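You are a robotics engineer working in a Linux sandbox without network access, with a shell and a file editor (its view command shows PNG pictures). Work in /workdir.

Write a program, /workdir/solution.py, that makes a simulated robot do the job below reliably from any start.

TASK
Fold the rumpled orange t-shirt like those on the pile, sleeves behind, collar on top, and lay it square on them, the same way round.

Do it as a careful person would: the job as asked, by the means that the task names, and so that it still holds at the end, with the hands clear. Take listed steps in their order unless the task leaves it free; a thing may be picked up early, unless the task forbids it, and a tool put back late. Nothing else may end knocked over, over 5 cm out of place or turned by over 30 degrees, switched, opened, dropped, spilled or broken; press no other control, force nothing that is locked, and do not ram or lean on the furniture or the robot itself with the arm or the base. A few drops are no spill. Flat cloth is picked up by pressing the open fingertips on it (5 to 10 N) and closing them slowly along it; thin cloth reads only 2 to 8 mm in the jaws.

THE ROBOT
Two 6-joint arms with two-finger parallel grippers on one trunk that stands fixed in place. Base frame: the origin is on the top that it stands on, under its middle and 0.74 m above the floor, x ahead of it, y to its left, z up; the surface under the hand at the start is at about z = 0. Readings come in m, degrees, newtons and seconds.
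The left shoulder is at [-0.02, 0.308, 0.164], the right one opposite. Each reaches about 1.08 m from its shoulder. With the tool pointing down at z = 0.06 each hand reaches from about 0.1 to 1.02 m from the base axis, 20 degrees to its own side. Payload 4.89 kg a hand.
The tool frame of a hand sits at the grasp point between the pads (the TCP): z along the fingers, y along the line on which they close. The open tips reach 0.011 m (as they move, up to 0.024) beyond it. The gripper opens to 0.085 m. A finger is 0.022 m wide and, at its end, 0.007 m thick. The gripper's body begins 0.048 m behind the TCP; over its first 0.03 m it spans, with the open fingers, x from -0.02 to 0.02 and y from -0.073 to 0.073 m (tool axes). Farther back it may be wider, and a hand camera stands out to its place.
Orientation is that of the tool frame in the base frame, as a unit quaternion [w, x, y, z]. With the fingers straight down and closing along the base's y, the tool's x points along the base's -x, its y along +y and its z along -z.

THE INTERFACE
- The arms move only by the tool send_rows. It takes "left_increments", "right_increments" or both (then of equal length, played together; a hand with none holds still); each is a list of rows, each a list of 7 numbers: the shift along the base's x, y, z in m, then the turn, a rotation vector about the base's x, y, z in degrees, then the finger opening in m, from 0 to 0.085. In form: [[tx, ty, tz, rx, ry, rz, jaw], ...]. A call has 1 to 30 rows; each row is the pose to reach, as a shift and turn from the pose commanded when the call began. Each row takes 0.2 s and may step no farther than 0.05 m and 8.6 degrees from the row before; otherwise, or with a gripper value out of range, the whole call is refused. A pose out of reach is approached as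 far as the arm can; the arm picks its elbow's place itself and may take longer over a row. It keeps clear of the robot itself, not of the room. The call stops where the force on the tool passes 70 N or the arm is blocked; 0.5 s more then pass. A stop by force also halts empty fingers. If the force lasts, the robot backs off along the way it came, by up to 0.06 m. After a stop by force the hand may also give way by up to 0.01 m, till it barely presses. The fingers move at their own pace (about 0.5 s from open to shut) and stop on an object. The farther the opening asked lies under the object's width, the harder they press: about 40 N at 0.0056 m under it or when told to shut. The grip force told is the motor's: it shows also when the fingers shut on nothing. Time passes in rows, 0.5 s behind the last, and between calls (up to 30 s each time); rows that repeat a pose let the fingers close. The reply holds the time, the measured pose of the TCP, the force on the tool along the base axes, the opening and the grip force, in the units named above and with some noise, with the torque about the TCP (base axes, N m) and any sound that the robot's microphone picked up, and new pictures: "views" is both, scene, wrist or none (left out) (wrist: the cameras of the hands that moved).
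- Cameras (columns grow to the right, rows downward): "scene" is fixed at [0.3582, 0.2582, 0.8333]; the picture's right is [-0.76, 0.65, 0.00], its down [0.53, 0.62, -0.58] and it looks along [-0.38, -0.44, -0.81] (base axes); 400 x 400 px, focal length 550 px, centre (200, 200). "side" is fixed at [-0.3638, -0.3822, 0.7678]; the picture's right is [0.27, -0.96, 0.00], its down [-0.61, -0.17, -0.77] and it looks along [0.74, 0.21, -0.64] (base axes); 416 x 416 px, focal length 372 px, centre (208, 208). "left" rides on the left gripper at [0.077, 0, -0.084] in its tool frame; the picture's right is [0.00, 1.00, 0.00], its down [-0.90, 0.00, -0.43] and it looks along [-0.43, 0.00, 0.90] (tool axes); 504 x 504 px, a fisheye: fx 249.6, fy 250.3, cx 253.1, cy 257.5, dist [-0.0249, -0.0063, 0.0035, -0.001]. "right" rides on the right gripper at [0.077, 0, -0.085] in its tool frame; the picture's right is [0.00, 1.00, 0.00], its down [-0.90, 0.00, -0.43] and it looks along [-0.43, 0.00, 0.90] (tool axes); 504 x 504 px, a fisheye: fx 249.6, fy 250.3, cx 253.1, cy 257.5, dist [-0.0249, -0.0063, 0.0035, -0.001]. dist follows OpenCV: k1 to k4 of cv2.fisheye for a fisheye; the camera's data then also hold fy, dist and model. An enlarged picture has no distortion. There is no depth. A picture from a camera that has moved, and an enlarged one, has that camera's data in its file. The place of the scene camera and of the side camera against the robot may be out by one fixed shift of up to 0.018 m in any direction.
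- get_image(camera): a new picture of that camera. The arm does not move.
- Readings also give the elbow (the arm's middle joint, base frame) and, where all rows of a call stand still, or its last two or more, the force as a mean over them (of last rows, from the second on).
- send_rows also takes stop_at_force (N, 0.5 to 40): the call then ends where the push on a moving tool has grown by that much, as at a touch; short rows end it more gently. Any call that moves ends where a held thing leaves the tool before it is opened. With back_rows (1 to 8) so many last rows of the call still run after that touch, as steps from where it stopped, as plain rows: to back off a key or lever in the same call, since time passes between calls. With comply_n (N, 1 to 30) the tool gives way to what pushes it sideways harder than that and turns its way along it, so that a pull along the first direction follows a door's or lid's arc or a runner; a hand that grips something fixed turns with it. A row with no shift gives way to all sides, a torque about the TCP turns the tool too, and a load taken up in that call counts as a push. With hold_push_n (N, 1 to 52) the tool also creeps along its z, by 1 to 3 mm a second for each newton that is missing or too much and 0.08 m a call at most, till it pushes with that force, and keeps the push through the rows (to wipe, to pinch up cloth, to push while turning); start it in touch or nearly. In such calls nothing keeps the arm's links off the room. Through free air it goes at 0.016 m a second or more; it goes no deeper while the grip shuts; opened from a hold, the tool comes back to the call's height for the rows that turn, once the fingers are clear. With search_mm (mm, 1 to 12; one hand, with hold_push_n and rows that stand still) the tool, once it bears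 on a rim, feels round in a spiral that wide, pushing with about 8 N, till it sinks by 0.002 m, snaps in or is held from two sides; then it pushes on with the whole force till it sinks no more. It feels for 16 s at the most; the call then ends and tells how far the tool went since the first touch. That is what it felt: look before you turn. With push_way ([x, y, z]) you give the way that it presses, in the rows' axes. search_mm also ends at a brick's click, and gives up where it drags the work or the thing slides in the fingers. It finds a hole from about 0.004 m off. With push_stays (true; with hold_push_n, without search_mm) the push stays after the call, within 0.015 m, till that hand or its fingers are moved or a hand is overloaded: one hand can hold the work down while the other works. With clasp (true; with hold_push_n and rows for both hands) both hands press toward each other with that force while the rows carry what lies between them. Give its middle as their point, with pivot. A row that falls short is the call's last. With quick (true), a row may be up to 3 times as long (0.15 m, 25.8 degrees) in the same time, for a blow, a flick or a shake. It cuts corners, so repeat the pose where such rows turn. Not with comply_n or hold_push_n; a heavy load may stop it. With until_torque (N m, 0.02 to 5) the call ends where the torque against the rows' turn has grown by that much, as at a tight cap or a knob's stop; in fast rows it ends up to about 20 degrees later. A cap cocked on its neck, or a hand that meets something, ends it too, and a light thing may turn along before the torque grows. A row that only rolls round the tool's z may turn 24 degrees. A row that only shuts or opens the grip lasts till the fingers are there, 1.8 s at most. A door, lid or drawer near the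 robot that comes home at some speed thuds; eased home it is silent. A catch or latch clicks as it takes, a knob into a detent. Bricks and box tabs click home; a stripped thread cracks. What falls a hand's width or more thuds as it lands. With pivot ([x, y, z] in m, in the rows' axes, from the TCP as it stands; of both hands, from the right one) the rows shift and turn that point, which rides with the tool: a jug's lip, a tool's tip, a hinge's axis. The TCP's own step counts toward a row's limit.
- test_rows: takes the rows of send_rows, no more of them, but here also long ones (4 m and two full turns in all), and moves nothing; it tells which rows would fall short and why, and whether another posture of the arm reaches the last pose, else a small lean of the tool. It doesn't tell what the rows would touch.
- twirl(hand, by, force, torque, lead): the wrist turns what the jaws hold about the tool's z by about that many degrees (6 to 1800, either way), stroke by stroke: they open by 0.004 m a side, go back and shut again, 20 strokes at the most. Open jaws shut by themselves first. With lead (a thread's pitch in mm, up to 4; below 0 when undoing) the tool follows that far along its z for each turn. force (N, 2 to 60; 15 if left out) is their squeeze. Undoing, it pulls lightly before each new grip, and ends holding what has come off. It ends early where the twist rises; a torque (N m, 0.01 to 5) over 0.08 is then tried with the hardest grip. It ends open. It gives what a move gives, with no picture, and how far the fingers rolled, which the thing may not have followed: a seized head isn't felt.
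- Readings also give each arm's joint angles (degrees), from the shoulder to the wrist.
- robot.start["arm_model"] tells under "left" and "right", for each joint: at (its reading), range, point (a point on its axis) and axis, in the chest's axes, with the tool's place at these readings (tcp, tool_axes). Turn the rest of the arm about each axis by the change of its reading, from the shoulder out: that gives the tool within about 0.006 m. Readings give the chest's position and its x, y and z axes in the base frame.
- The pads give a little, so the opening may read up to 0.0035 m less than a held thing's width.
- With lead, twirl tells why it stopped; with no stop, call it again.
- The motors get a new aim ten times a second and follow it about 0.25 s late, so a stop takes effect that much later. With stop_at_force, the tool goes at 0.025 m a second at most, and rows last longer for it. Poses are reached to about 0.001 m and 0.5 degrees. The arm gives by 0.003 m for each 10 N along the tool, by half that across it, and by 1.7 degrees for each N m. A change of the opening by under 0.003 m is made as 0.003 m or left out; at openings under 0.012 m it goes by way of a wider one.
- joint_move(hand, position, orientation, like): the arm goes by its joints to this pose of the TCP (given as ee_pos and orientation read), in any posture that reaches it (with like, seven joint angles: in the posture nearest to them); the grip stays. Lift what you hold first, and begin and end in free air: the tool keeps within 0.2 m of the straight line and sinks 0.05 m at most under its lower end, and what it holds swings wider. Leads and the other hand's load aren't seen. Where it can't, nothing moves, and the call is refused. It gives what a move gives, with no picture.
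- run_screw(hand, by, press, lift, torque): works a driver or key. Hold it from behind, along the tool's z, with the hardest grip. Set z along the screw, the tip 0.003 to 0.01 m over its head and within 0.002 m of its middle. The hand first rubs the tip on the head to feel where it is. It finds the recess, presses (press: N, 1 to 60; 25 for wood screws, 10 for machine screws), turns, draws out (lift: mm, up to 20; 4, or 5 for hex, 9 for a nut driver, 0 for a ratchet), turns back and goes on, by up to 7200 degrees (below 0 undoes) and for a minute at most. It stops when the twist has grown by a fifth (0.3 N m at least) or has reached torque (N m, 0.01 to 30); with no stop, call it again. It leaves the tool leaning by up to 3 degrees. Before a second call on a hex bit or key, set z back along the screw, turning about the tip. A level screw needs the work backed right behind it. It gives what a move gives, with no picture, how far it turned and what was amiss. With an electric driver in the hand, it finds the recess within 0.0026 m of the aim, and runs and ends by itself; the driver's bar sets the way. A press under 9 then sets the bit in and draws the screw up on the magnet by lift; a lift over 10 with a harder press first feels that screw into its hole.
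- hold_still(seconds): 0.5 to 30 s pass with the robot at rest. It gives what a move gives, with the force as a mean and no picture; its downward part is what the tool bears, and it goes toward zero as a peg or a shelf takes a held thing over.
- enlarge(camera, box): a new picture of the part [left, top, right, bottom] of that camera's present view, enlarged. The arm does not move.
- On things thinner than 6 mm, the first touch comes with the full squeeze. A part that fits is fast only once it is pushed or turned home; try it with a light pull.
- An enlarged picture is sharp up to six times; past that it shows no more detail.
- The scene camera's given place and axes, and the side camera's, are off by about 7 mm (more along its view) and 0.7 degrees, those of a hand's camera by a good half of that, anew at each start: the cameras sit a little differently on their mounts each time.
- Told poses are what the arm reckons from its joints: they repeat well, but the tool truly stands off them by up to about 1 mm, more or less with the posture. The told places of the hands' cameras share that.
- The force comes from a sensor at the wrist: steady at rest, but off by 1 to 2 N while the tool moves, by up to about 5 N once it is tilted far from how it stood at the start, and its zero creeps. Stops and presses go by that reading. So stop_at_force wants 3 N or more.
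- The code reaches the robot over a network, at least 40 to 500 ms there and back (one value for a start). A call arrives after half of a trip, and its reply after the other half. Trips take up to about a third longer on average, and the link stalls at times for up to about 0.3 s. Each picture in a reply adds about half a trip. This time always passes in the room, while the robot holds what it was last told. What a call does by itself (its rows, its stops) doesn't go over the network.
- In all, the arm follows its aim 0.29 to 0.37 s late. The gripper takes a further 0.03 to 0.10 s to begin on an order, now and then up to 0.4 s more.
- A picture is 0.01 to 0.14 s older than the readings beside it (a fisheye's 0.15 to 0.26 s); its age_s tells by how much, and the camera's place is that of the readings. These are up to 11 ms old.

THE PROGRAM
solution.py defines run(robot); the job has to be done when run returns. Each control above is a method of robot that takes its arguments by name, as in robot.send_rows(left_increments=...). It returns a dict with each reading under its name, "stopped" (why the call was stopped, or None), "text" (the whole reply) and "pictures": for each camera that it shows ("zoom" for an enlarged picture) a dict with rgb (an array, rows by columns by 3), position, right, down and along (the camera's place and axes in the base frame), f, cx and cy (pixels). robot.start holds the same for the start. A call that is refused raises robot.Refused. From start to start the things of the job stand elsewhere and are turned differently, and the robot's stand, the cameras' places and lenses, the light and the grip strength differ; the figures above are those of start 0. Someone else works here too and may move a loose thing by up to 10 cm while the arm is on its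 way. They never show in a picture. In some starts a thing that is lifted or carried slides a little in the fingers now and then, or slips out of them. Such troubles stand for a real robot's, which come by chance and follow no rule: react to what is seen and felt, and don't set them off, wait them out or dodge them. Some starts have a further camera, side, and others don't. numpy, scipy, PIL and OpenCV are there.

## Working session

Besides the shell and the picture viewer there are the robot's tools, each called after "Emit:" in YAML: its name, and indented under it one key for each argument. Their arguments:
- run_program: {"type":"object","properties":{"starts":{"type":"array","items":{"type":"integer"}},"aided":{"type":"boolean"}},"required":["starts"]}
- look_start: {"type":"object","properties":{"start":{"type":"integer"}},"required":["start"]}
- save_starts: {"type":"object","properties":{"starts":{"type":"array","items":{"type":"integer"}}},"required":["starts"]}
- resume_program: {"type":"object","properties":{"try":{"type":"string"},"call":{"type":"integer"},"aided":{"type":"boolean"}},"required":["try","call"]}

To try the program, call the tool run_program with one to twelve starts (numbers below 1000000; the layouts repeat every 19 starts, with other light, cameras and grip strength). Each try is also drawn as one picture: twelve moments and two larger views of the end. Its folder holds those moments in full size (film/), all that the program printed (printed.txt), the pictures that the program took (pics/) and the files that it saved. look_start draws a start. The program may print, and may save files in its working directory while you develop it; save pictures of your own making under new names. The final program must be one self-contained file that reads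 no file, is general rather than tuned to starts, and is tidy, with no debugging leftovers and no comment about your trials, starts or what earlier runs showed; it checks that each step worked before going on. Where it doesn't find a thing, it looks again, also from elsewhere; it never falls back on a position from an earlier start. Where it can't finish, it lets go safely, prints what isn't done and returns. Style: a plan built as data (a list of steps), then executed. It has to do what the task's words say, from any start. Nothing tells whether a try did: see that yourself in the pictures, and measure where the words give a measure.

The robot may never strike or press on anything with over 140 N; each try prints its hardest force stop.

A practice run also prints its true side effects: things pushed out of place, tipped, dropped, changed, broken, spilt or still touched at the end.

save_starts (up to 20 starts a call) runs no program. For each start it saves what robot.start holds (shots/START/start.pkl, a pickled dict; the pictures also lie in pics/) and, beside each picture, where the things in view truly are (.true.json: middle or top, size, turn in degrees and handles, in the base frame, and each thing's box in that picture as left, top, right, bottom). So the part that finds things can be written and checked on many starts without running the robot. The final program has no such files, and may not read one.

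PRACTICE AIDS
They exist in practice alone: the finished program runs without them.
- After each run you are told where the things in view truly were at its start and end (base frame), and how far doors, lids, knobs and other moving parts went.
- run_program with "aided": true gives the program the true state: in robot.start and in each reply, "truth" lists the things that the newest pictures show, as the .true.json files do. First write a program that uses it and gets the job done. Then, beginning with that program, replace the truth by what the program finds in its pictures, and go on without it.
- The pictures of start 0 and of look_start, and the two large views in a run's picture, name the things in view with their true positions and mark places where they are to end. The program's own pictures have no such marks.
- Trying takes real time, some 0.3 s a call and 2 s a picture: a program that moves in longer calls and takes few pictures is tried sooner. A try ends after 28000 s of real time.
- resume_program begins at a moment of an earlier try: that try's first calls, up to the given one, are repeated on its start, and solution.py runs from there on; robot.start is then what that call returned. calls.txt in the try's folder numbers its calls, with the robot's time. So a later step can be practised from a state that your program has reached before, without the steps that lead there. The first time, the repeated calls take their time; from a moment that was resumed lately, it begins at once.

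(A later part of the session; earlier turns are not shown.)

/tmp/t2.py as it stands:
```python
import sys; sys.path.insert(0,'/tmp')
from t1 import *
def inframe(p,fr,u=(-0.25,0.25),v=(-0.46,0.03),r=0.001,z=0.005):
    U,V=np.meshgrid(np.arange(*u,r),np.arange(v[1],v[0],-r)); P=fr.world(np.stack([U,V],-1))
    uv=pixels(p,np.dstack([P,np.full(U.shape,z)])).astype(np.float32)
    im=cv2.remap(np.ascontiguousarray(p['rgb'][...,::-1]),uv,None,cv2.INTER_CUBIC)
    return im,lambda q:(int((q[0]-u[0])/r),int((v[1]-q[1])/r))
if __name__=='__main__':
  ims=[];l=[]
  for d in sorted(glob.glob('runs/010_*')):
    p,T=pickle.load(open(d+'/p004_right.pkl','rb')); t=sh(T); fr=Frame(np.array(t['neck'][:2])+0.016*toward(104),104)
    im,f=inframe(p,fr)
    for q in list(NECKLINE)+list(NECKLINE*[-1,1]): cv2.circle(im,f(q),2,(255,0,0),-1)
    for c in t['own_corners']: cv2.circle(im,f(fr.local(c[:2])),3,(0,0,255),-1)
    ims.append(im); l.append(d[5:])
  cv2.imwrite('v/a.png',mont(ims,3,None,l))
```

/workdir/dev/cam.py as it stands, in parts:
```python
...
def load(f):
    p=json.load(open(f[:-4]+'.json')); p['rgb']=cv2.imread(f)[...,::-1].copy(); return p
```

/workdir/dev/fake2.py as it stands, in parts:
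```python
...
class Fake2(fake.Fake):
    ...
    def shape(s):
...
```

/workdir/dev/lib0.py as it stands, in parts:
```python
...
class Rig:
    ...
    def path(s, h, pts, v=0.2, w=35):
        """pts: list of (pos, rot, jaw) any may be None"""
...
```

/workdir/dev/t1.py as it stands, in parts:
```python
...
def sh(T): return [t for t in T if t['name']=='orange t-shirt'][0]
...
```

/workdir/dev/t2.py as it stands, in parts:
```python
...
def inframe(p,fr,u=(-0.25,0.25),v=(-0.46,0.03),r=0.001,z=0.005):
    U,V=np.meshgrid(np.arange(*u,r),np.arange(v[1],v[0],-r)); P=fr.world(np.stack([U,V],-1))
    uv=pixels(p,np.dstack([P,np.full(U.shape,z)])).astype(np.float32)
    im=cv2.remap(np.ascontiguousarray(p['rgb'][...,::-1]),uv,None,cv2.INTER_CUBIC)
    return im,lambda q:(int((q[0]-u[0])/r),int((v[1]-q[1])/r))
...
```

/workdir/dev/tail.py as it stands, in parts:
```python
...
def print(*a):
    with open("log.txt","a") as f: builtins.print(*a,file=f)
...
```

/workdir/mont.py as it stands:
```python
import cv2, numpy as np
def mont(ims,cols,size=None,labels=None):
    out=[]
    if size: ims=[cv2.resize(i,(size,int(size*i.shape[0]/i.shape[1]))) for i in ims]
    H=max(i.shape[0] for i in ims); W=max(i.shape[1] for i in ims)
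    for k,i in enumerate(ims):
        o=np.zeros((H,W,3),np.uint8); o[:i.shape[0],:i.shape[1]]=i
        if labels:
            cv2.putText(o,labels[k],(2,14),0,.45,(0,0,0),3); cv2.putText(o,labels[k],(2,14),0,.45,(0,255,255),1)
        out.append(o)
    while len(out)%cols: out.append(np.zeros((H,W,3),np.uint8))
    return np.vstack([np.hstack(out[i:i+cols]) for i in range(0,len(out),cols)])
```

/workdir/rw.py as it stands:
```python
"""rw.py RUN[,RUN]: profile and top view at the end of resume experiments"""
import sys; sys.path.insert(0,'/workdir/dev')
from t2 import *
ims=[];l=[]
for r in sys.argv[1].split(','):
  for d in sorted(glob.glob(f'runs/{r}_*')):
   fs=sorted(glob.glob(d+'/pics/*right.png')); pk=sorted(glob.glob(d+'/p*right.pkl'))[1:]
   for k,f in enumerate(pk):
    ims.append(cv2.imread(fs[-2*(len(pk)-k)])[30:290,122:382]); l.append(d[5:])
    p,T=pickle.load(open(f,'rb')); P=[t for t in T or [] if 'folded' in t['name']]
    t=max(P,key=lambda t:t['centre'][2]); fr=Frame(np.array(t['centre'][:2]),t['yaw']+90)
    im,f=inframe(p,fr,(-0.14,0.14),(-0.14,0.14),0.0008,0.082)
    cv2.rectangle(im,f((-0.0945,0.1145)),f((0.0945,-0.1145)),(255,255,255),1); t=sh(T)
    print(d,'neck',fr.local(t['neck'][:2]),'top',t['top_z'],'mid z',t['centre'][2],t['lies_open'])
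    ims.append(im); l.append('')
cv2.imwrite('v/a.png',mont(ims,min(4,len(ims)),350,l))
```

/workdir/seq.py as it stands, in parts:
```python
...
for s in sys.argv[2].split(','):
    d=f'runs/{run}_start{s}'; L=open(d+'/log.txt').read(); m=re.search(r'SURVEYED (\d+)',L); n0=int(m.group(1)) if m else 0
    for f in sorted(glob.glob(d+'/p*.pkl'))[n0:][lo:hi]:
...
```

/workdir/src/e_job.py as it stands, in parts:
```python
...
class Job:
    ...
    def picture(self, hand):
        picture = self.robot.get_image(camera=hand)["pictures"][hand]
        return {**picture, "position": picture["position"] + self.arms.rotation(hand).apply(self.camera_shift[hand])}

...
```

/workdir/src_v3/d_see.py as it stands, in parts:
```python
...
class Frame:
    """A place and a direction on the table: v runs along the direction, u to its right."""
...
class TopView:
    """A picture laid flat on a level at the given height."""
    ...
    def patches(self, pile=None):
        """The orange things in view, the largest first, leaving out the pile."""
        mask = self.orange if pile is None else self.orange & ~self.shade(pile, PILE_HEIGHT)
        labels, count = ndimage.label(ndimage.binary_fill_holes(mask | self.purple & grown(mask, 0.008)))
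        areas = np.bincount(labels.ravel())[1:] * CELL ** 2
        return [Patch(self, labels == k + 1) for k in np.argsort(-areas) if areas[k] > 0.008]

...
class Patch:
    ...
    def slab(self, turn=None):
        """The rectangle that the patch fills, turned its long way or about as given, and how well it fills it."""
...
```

View /workdir/v/a.png

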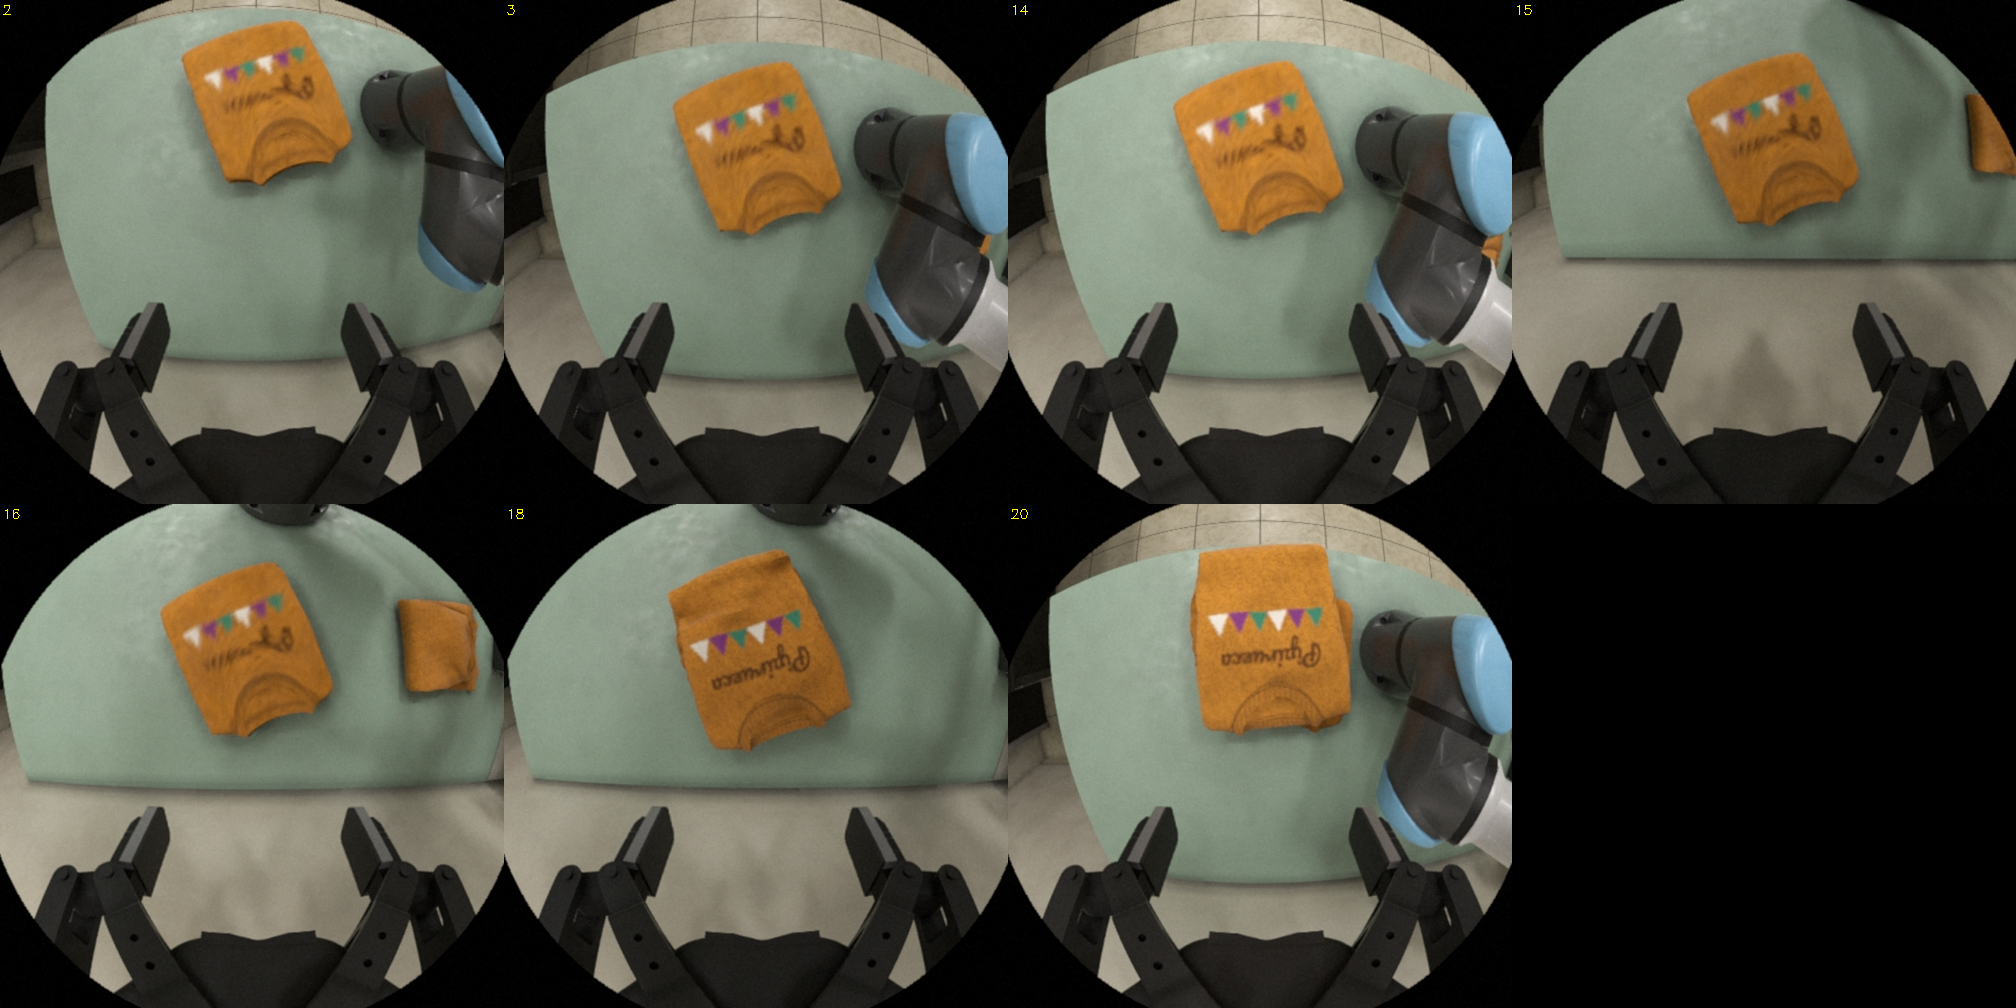

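```bash
cd /workdir; python3 - <<'E'
import sys; sys.path.insert(0,'/workdir/dev')
from t2 import *
for s in (81,89,97):
    d=f'runs/025_start{s}'
    p,T=pickle.load(open(sorted(glob.glob(d+'/p*right.pkl'))[-1],'rb'))
    for t in T:
        if 'shirt' in t['name']: print(t)
    print()
E
cat dev/t2.py
```

```text
{'name': 'orange t-shirt', 'centre': [0.084, -0.653, 0.079], 'corners': [[0.193, -0.757, 0.064], [0.217, -0.591, 0.069], [0.008, -0.554, 0.083], [-0.026, -0.7, 0.075]], 'top_z': 0.104, 'own_corners': [[0.155, -0.632, 0.077], [0.122, -0.684, 0.074], [0.139, -0.724, 0.068], [0.097, -0.662, 0.088]], 'lies_open': 0.27, 'neck': [0.206, -0.688, 0.064]}
{'name': 'folded orange t-shirt', 'centre': [0.098, -0.656, 0.052], 'size': [0.189, 0.229, 0.021], 'yaw': -105.0, 'tilt': 0, 'foot_top_z': [0.042, 0.062]}
{'name': 'folded orange t-shirt', 'centre': [0.106, -0.664, 0.031], 'size': [0.189, 0.229, 0.021], 'yaw': -104.0, 'tilt': 0, 'foot_top_z': [0.018, 0.043]}
{'name': 'folded orange t-shirt', 'centre': [0.103, -0.661, 0.01], 'size': [0.189, 0.229, 0.021], 'yaw': -104.0, 'tilt': 0, 'foot_top_z': [-0.002, 0.022]}

{'name': 'orange t-shirt', 'centre': [0.144, -0.634, 0.075], 'corners': [[0.26, -0.725, 0.067], [0.26, -0.545, 0.069], [0.057, -0.542, 0.074], [0.045, -0.712, 0.079]], 'top_z': 0.097, 'own_corners': [[0.226, -0.559, 0.067], [0.22, -0.677, 0.067], [0.212, -0.692, 0.07], [0.165, -0.636, 0.078]], 'lies_open': 0.3, 'neck': [0.266, -0.635, 0.064]}
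{'name': 'folded orange t-shirt', 'centre': [0.164, -0.635, 0.052], 'size': [0.189, 0.229, 0.021], 'yaw': -97.0, 'tilt': 0, 'foot_top_z': [0.042, 0.062]}
{'name': 'folded orange t-shirt', 'centre': [0.173, -0.642, 0.031], 'size': [0.189, 0.229, 0.021], 'yaw': -96.0, 'tilt': 0, 'foot_top_z': [0.018, 0.043]}
{'name': 'folded orange t-shirt', 'centre': [0.169, -0.641, 0.01], 'size': [0.189, 0.229, 0.021], 'yaw': -97.0, 'tilt': 0, 'foot_top_z': [-0.002, 0.022]}

{'name': 'orange t-shirt', 'centre': [0.129, -0.657, 0.077], 'corners': [[0.056, -0.752, 0.08], [0.254, -0.731, 0.066], [0.204, -0.532, 0.066], [0.014, -0.61, 0.081]], 'top_z': 0.102, 'own_corners': [[0.188, -0.602, 0.067], [0.208, -0.688, 0.068], [0.194, -0.655, 0.063], [0.165, -0.68, 0.082]], 'lies_open': 0.28, 'neck': [0.237, -0.616, 0.064]}
{'name': 'folded orange t-shirt', 'centre': [0.144, -0.652, 0.052], 'size': [0.189, 0.229, 0.021], 'yaw': -75.0, 'tilt': 0, 'foot_top_z': [0.042, 0.062]}
{'name': 'folded orange t-shirt', 'centre': [0.156, -0.648, 0.031], 'size': [0.189, 0.229, 0.021], 'yaw': -74.0, 'tilt': 0, 'foot_top_z': [0.018, 0.043]}
{'name': 'folded orange t-shirt', 'centre': [0.154, -0.646, 0.01], 'size': [0.189, 0.229, 0.021], 'yaw': -74.0, 'tilt': 0, 'foot_top_z': [-0.002, 0.022]}

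import sys; sys.path.insert(0,'/workdir/dev')
from t1 import *
def inframe(p,fr,u=(-0.25,0.25),v=(-0.46,0.03),r=0.001,z=0.005):
    U,V=np.meshgrid(np.arange(*u,r),np.arange(v[1],v[0],-r)); P=fr.world(np.stack([U,V],-1))
    uv=pixels(p,np.dstack([P,np.full(U.shape,z)])).astype(np.float32)
    im=cv2.remap(np.ascontiguousarray(p['rgb'][...,::-1]),uv,None,cv2.INTER_CUBIC)
    return im,lambda q:(int((q[0]-u[0])/r),int((v[1]-q[1])/r))
if __name__=='__main__':
  ims=[];l=[]
  for d in sorted(glob.glob('runs/010_*')):
    p,T=pickle.load(open(d+'/p004_right.pkl','rb')); t=sh(T); fr=Frame(np.array(t['neck'][:2])+0.016*toward(104),104)
    im,f=inframe(p,fr)
    for q in list(NECKLINE)+list(NECKLINE*[-1,1]): cv2.circle(im,f(q),2,(255,0,0),-1)
    for c in t['own_corners']: cv2.circle(im,f(fr.local(c[:2])),3,(0,0,255),-1)
    ims.append(im); l.append(d[5:])
  cv2.imwrite('v/a.png',mont(ims,3,None,l))
```

```bash
cd /workdir; cat > ba.py <<'E'
"""ba.py RUN [starts]: the packet on the table and on the pile, at one scale"""
import sys,re; sys.path.insert(0,'/workdir/dev')
from t2 import *
only=sys.argv[2].split(',') if len(sys.argv)>2 else None
ds=[d for r in sys.argv[1].split(',') for d in sorted(glob.glob(f'runs/{r}_*')) if not only or d.split('start')[1] in only]
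ims=[];l=[]
for d in ds:
    L=open(d+'/log.txt').read().split('\n'); pic=None; a=b=None
    for x in L:
        m=re.match(r'#\d+ pic (\d+)',x)
        if m: pic=int(m.group(1))
        if x.startswith('   packet'): a=pic
        if x.startswith('   top'): b=pic
    for k,z in ((a,0.012),(b,0.075)):
        if k is None: continue
        p,T=pickle.load(open(f'{d}/p{k:03d}_right.pkl','rb'))
        q=min(TopView(p,z).patches(),key=lambda q:np.linalg.norm(q.middle-p['position'][:2])); fr=q.slab(103 if z<0.05 else 0)[0]
        im,f=inframe(p,fr,(-0.125,0.125),(-0.135,0.135),0.001,z)
        cv2.rectangle(im,f((-0.0945,0.1145)),f((0.0945,-0.1145)),(255,255,255),1)
        ims.append(im); l.append(d[14:])
cv2.imwrite('v/a.png',mont(ims,6,None,l))
E
python3 ba.py 029
```

```text
(no output)
```

View /workdir/v/a.png

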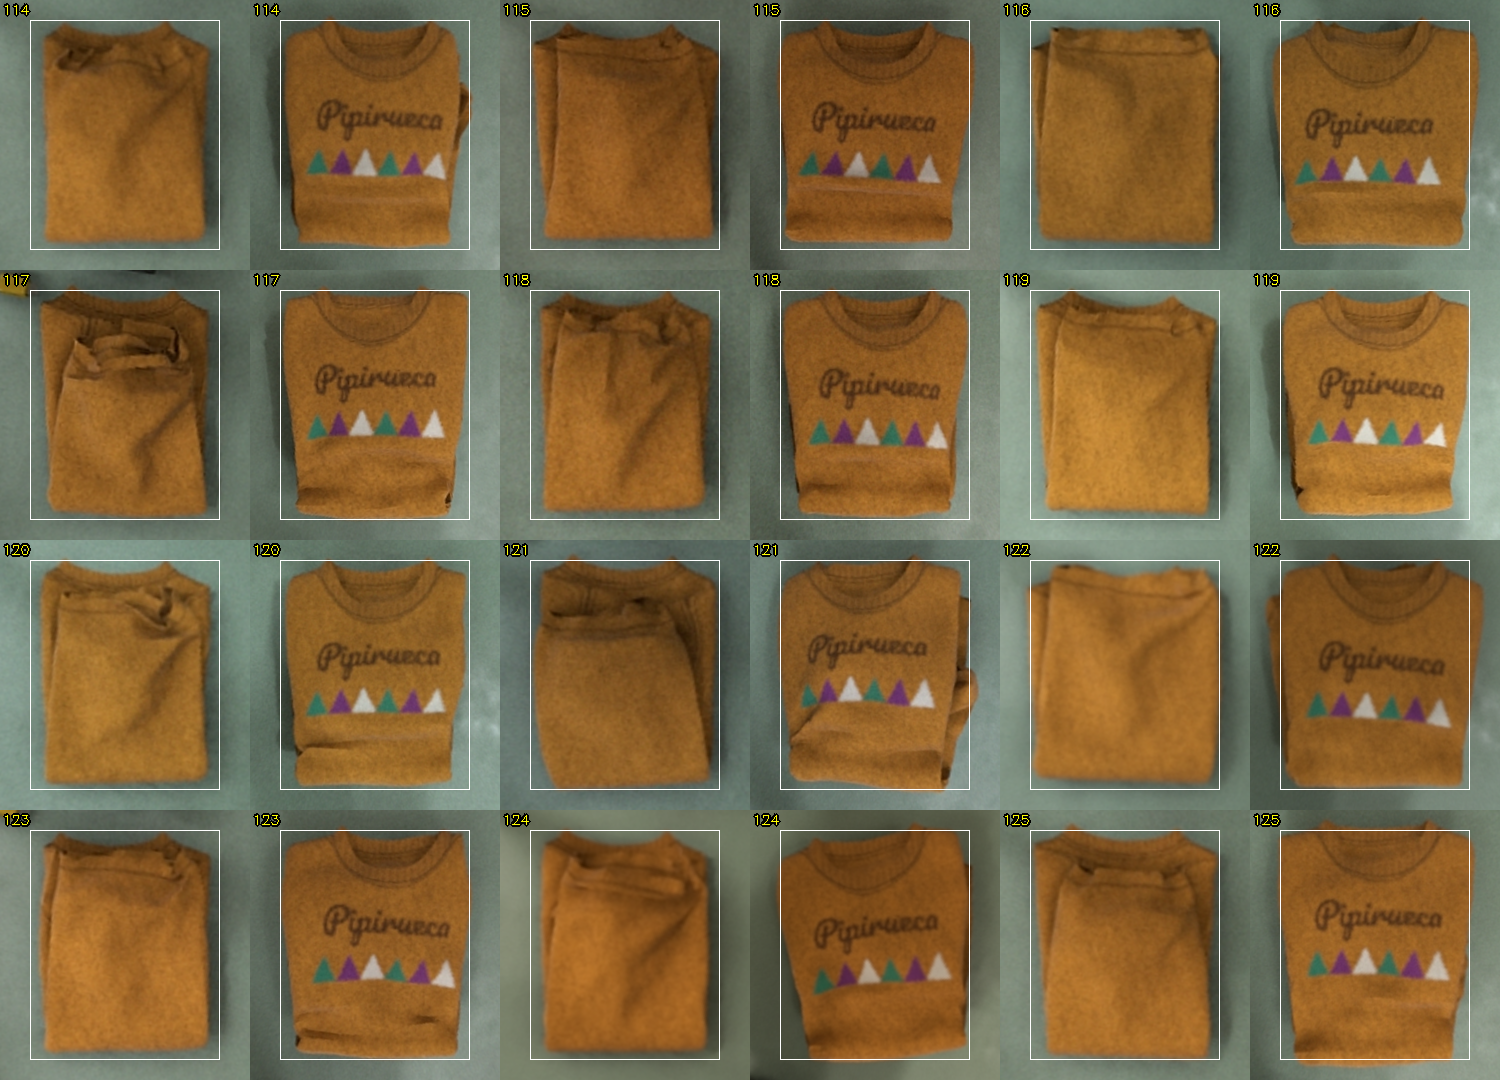

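```bash
cd /workdir; python3 - <<'E'
import sys,re; sys.path.insert(0,'/workdir/dev')
from t2 import *
for d in sorted(glob.glob('runs/025_*')):
    L=open(d+'/log.txt').read().split('\n'); pic=None; a=b=c=None
    for x in L:
        m=re.match(r'#\d+ pic (\d+)',x)
        if m: pic=int(m.group(1))
        if x.startswith('   packet'): a=pic
        if x.startswith('   top'): b=pic
        if x.startswith('   reaches'): c=pic
    if not b: continue
    r=[]
    for k in (c,a,b):
        p,T=pickle.load(open(f'{d}/p{k:03d}_right.pkl','rb')); t=sh(T); r+=[t['top_z'],t['centre'][2]]
    print(d,r,'thick on pile %.3f'%(r[4]-0.063))
E
ls runs/029_start118/pics | tail -3; python3 - <<'E'
import cv2,glob,sys
sys.path.insert(0,'/workdir')
from mont import mont
ims=[];l=[]
for d in sorted(glob.glob('/workdir/runs/029_*')):
    im=cv2.imread(d+'/film.png'); ims.append(im[600:1000,120:520]); l.append(d[-3:])
cv2.imwrite('/workdir/v/a.png',mont(ims,4,None,l))
E
```

```text
runs/025_start101 [0.042, 0.008, 0.041, 0.014, 0.102, 0.076] thick on pile 0.039
runs/025_start104 [0.042, 0.011, 0.057, 0.017, 0.111, 0.081] thick on pile 0.048
runs/025_start105 [0.04, 0.01, 0.048, 0.016, 0.106, 0.079] thick on pile 0.043
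runs/025_start107 [0.041, 0.012, 0.065, 0.02, 0.114, 0.082] thick on pile 0.051
runs/025_start112 [0.047, 0.01, 0.052, 0.017, 0.11, 0.08] thick on pile 0.047
runs/025_start81 [0.039, 0.009, 0.054, 0.016, 0.104, 0.079] thick on pile 0.041
runs/025_start89 [0.036, 0.008, 0.043, 0.014, 0.097, 0.075] thick on pile 0.034
runs/025_start95 [0.039, 0.011, 0.052, 0.017, 0.106, 0.08] thick on pile 0.043
runs/025_start97 [0.043, 0.009, 0.041, 0.015, 0.103, 0.077] thick on pile 0.040
runs/025_start99 [0.043, 0.012, 0.061, 0.02, 0.114, 0.083] thick on pile 0.051
121_right.png
125_right.json
125_right.png
```

View /workdir/v/a.png

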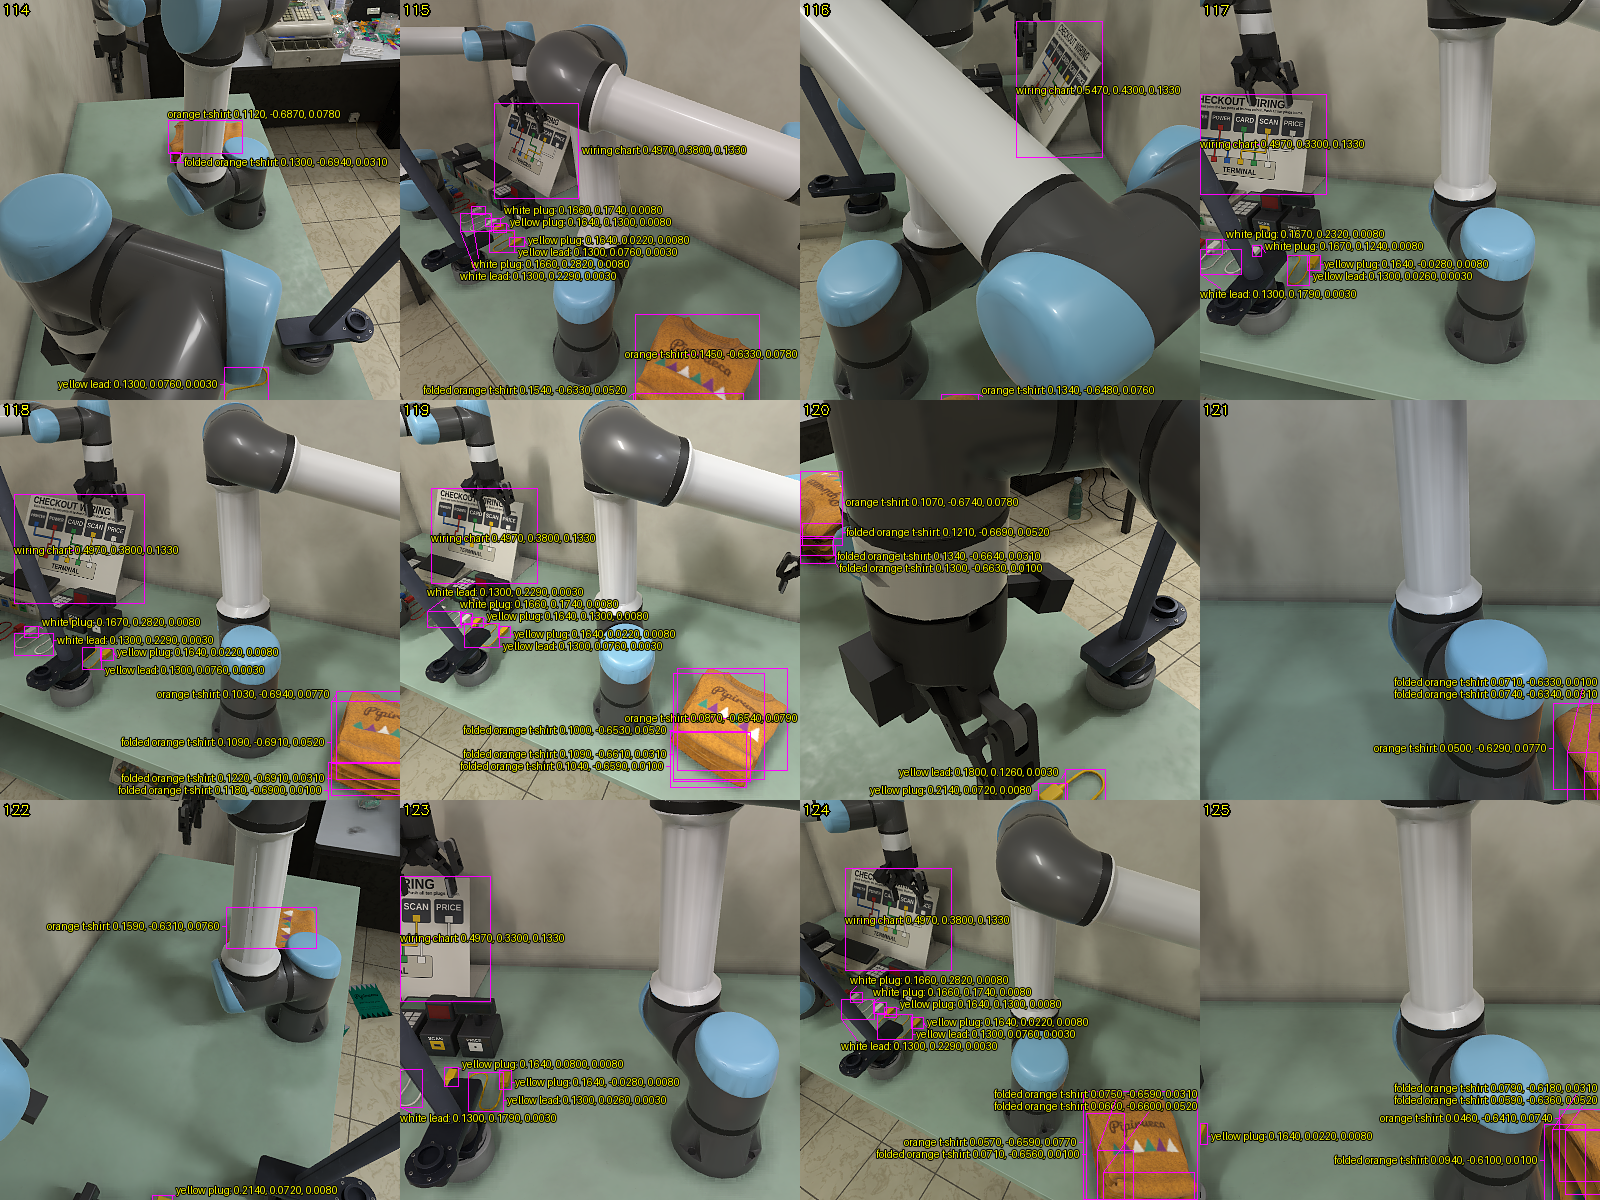

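```bash
cd /workdir; cat > st.py <<'E'
"""st.py RUN steps [starts] [r]: the picture that ends each of these steps (MARK numbers), in the shirt's frame"""
import sys,re; sys.path.insert(0,'/workdir/dev')
from t2 import *
only=sys.argv[3].split(',') if len(sys.argv)>3 and sys.argv[3] else None; r=float(sys.argv[4]) if len(sys.argv)>4 else 0.0013
ds=[d for q in sys.argv[1].split(',') for d in sorted(glob.glob(f'runs/{q}_*')) if not only or d.split('start')[1] in only]
ims=[];l=[]; steps=sys.argv[2].split(',')
for d in ds:
    L=open(d+'/log.txt').read().split('\n'); pic=None; at_={}
    for x in L:
        m=re.match(r'#\d+ pic (\d+)',x)
        if m: pic=int(m.group(1))
        m=re.match(r'MARK (\d+)',x)
        if m: at_[m.group(1)]=pic
    for s in steps:
        if s not in at_: continue
        p,T=pickle.load(open(f'{d}/p{at_[s]:03d}_right.pkl','rb')); st=pickle.load(open(f'{d}/state_{s}.pkl','rb'))[1]['shirt'][1]
        w=0.26 if '3' in steps else 0.145
        im,f=inframe(p,Frame(st['origin'],st['turn']),(-w,w),(-0.45,0.03),r,0.008)
        ims.append(im); l.append(d[14:]+' '+s)
cv2.imwrite('v/a.png',mont(ims,max(1,int(1600//ims[0].shape[1])),None,l))
E
python3 st.py 029 5 '' 0.0011
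```

```text
(no output)
```

View /workdir/v/a.png

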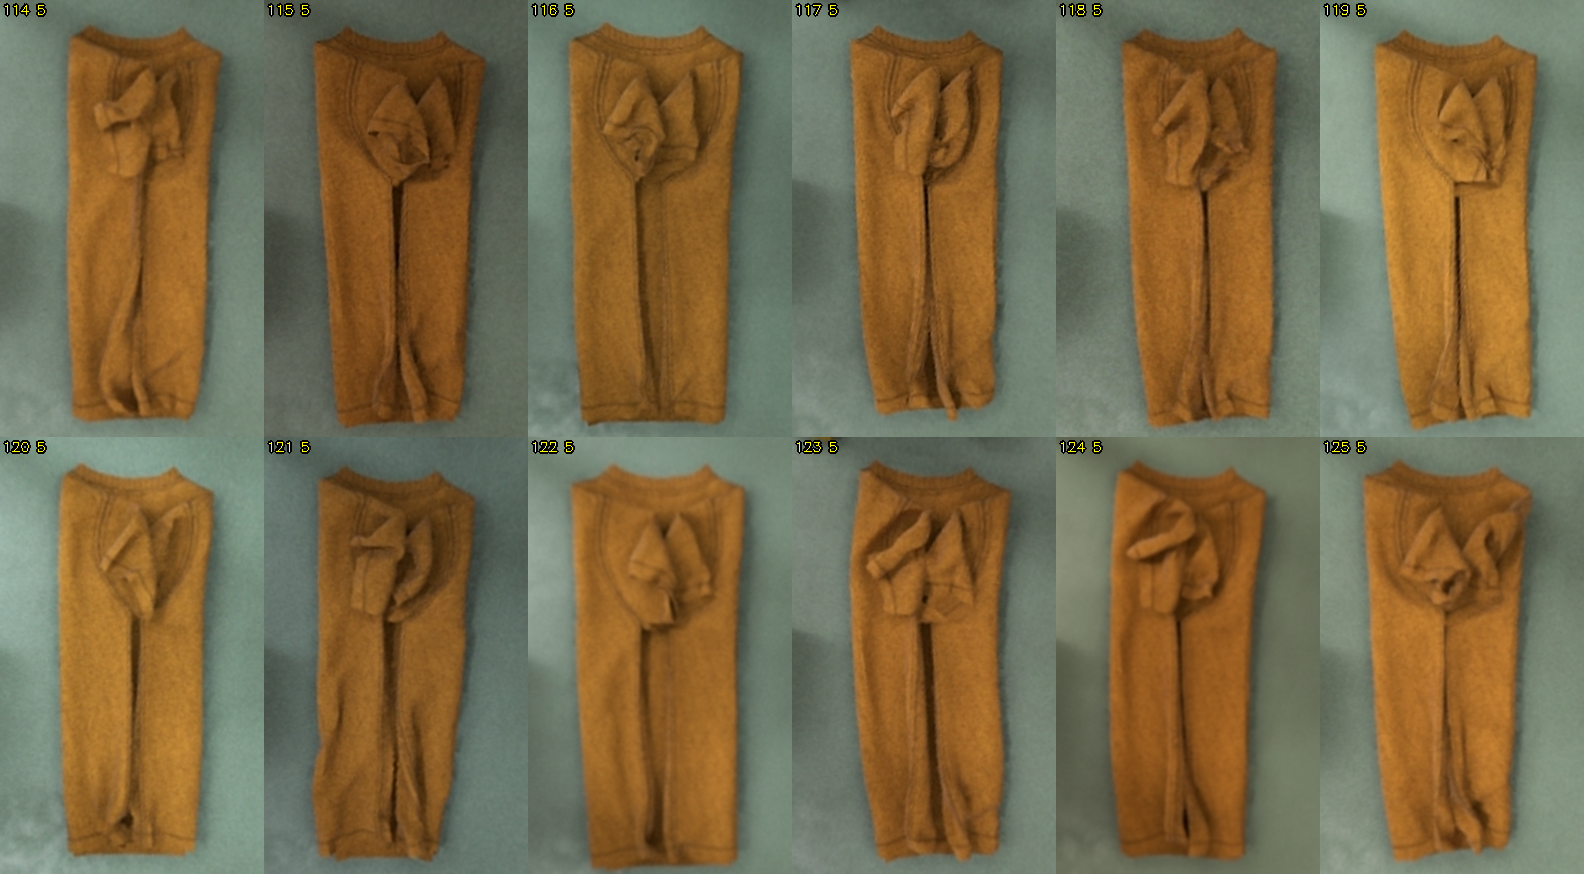

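```bash
cd /workdir; cat > sl.py <<'E'
"""sl.py RUN starts: the sleeves after the steps 3, 4, 5"""
import sys,re; sys.path.insert(0,'/workdir/dev')
from t2 import *
ds=[d for q in sys.argv[1].split(',') for d in sorted(glob.glob(f'runs/{q}_*')) if d.split('start')[1] in sys.argv[2].split(',')]
rows=[]
for d in ds:
    L=open(d+'/log.txt').read().split('\n'); pic=None; at_={}
    for x in L:
        m=re.match(r'#\d+ pic (\d+)',x)
        if m: pic=int(m.group(1))
        m=re.match(r'MARK (\d+)',x)
        if m: at_[m.group(1)]=pic
    ims=[]
    for s,u in (('3',(-0.26,0.26)),('4',(-0.26,0.11)),('5',(-0.12,0.12))):
        p,T=pickle.load(open(f'{d}/p{at_[s]:03d}_right.pkl','rb')); st=pickle.load(open(f'{d}/state_{s}.pkl','rb'))[1]['shirt'][1]
        im,f=inframe(p,Frame(st['origin'],st['turn']),u,(-0.22,0.02),0.0007,0.008); ims.append(im)
    rows.append(np.hstack(ims))
cv2.imwrite('v/a.png',np.vstack(rows))
E
python3 sl.py 029 114,116,119,123
```

```text
(no output)
```

View /workdir/v/a.png

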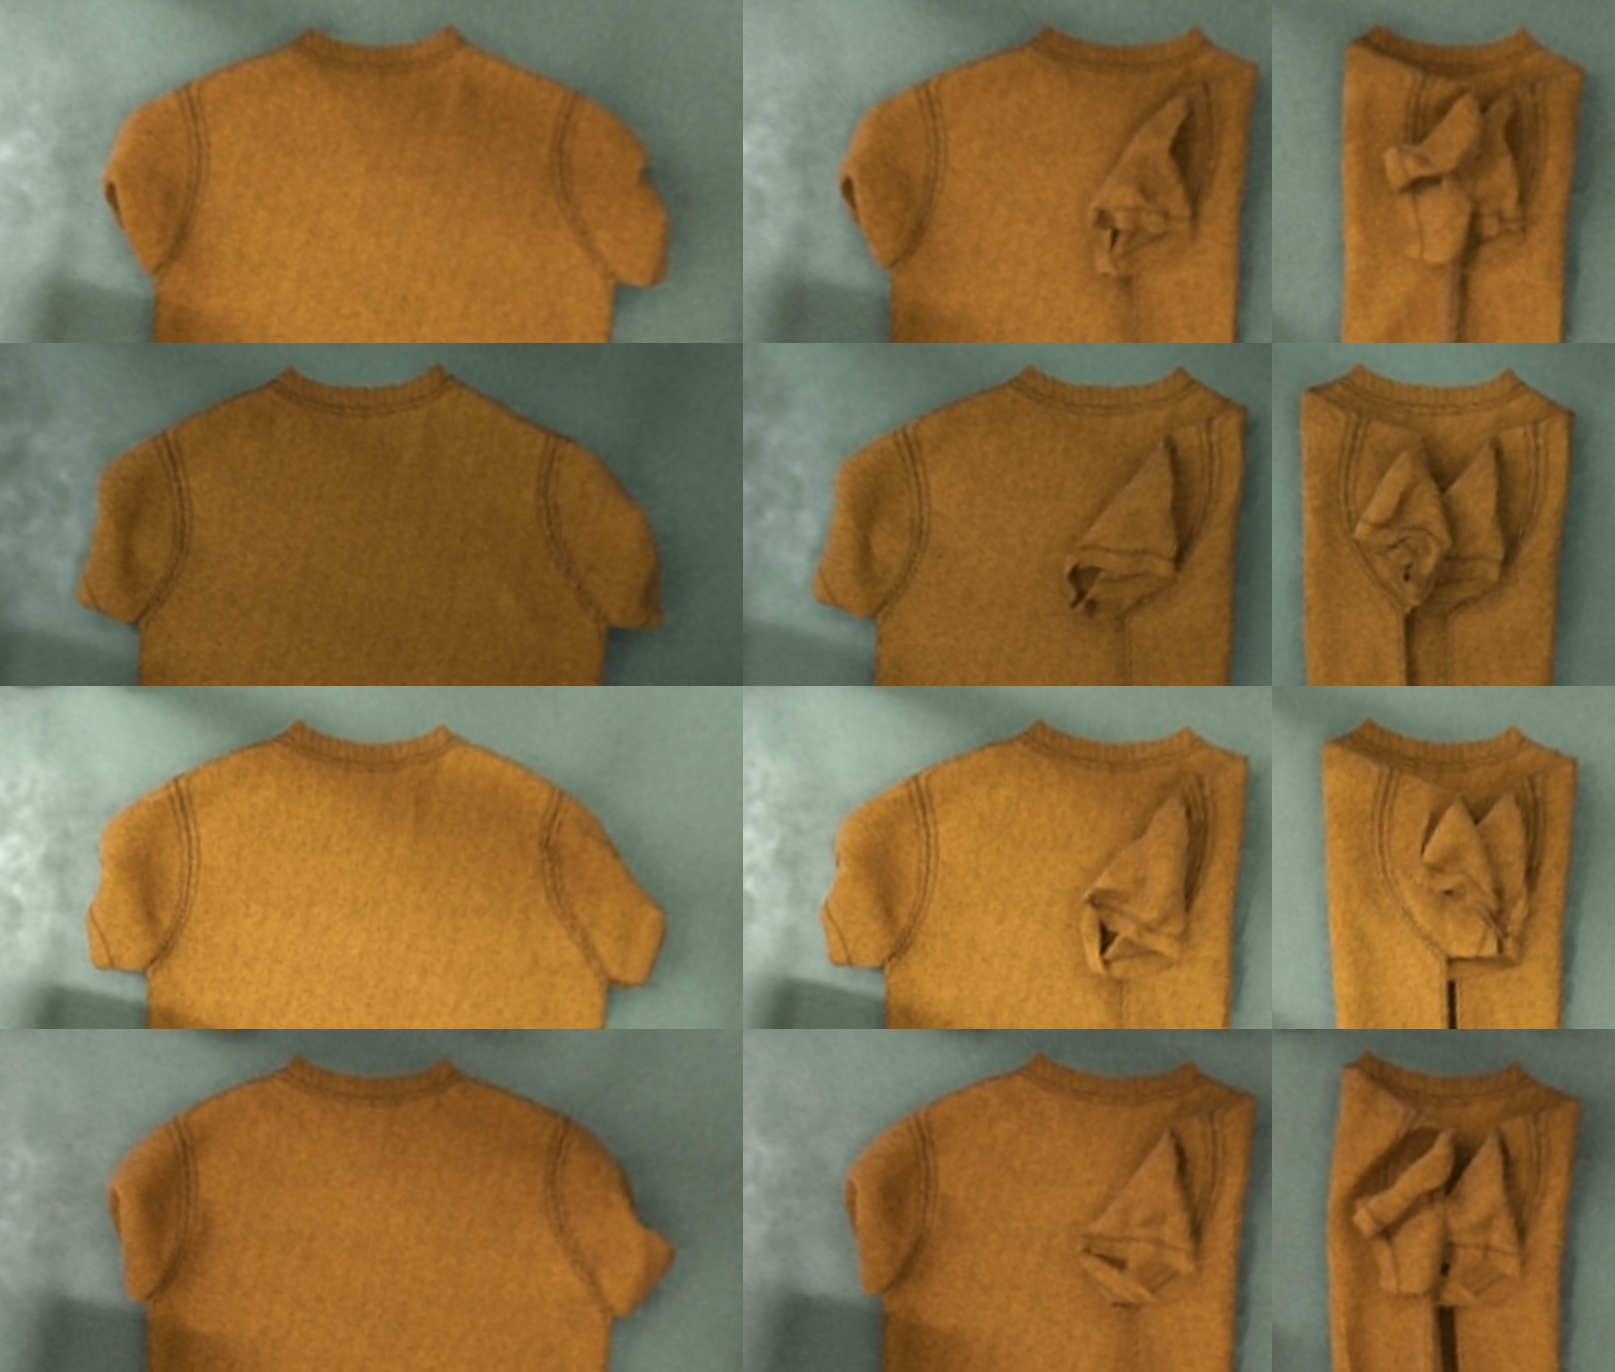

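```bash
cd /workdir; cat dev/e18.py; ls runs/026_start97 runs/028_start97 runs/028_start97/pics; python3 - <<'E'
import cv2,glob
ims=[cv2.imread(f) for f in sorted(glob.glob('/workdir/runs/028_start97/pics/*.png'))]
print([i.shape for i in ims])
E
python3 rw.py 028
```

```text
def profile(j):
    a=j.pile.turn-90
    j.arms.travel({"right":Way(at(j.pile.origin+0.14*toward(a),0.15),a,-44*toward(a),WIDE_OPEN)}); j.robot.snap('right')

def stack_r(self,first=0.05,last=0.021,zend=0.02,lean=0,mode=0):
    arms, packet, pile = self.arms, self.packet, self.pile
    length, turn = packet.size[1], nearest_turn(pile.turn + 180 - packet.turn, 0)
    first, last = pile.size[1] / 2 + first, last - pile.size[1] / 2
    pinches = []
    for side in (-1, 1):
        u = self.cloth.reach(packet, 0, side, 0.015 - length / 2, 0.045 - length / 2) - side * 0.018
        v = self.cloth.reach(packet, 1, -1, u - side * 0.006 - 0.01, u - side * 0.006 + 0.01) + 0.012
        lift = [Way(at(packet.world((u, v + length * share)), z), 0)
                for share, z in ((0.12, 0.09), (0.5, 0.18), (0.9, length + 0.03), (0.9, length + PILE_HEIGHT + 0.035))]
        lay = [Way(at(pile.world((-u, first + (last - first) * share)), PILE_HEIGHT + z), turn, speed=speed,liked=tuple(lean*share*pile.axes[1]))
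               for share, z, speed in ((0, length + 0.035, SPEED), (0.04, length - 0.01, 0.1), (0.5, 0.55 * length, 0.1),
                                       (0.9, 0.04, 0.1), (1, zend, 0.1))]
        pinches.append(Pinch(packet.world((u, v)), packet.turn, slack=6, height=0.005, opening=0.05, force=10, thinnest=0.0045, later=lift + lay))
    p=by_hand(*pinches)
    arms.pinch(p,self.cloth.middle)
    arms.carry({h:q.later for h,q in p.items()}); 0
    P={h:arms.pose(h) for h in HANDS}; print(P)
    if mode==0: arms.let_go(0.03, -0.008 * pile.axes[1])
    else:
        arms.holding={}
        def rows(*R): return {h:np.array([[*q.tip+at(-d*pile.axes[1],z),q.yaw,*q.lean,w] for d,z,w in R]) for h,q in P.items()}
        arms.play(rows((0.004,0.001,0.018),(0.009,0.003,0.028),(0.016,0.005,0.028),(0.024,0.006,0.028),(0.032,0.007,0.028),(0.036,0.025,0.028),(0.036,0.06,0.028)))


def stroke(j,u,v0,v1,z,jaw=0.07):
    p=j.pile; A=j.arms; yaw=nearest_turn(p.turn,A.pose('right').yaw,180)
    W=lambda v,h,sp: Way(at(p.world((u,v)),PILE_HEIGHT+h-0.007),yaw,None,jaw,tuple(10*p.axes[1]),sp)
    ways=[W(v0,0.07,SPEED),W(v0,z+0.006,0.1),W((v0+v1)/2,z,0.06),W(v1,z,0.06),W(v1-0.005,0.08,0.15)]
    A.move({'right':A.free_way('right',ways[0])+ways[1:]})

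def trial(robot,fake=False):
    j=robot.restore()
    j.look(spot=j.packet.origin); j.is_packet()
    try: stack_r(j,**ARGS)
    except Setback as e: print('SETBACK',e)
    j.arms.travel({"left": j.parked("left")}); profile(j)
    j.look_at_stack(); j.lies_square()
    if STROKES:
        for a in STROKES: stroke(j,*a)
        profile(j); j.look_at_stack(); j.lies_square()
ARGS=dict(zend=0.028)
STROKES=[(0,-0.045,-0.125,0.02)]
runs/026_start97:
calls.txt
film
film.png
log.txt
p001_right.pkl
p002_right.pkl
pics
printed.txt
solution.py

runs/028_start97:
calls.txt
film
film.png
log.txt
p001_right.pkl
p002_right.pkl
p003_right.pkl
pics
printed.txt
solution.py

runs/028_start97/pics:
102_right.json
102_right.png
104_right.json
104_right.png
117_right.json
117_right.png
119_right.json
119_right.png
123_right.json
123_right.png
125_right.json
125_right.png
[(504, 504, 3), (504, 504, 3), (504, 504, 3), (504, 504, 3), (504, 504, 3), (504, 504, 3)]
runs/028_start97 neck [-0.018  0.105] top 0.1 mid z 0.077 0.28
runs/028_start97 neck [0.007 0.072] top 0.101 mid z 0.076 0.26
```

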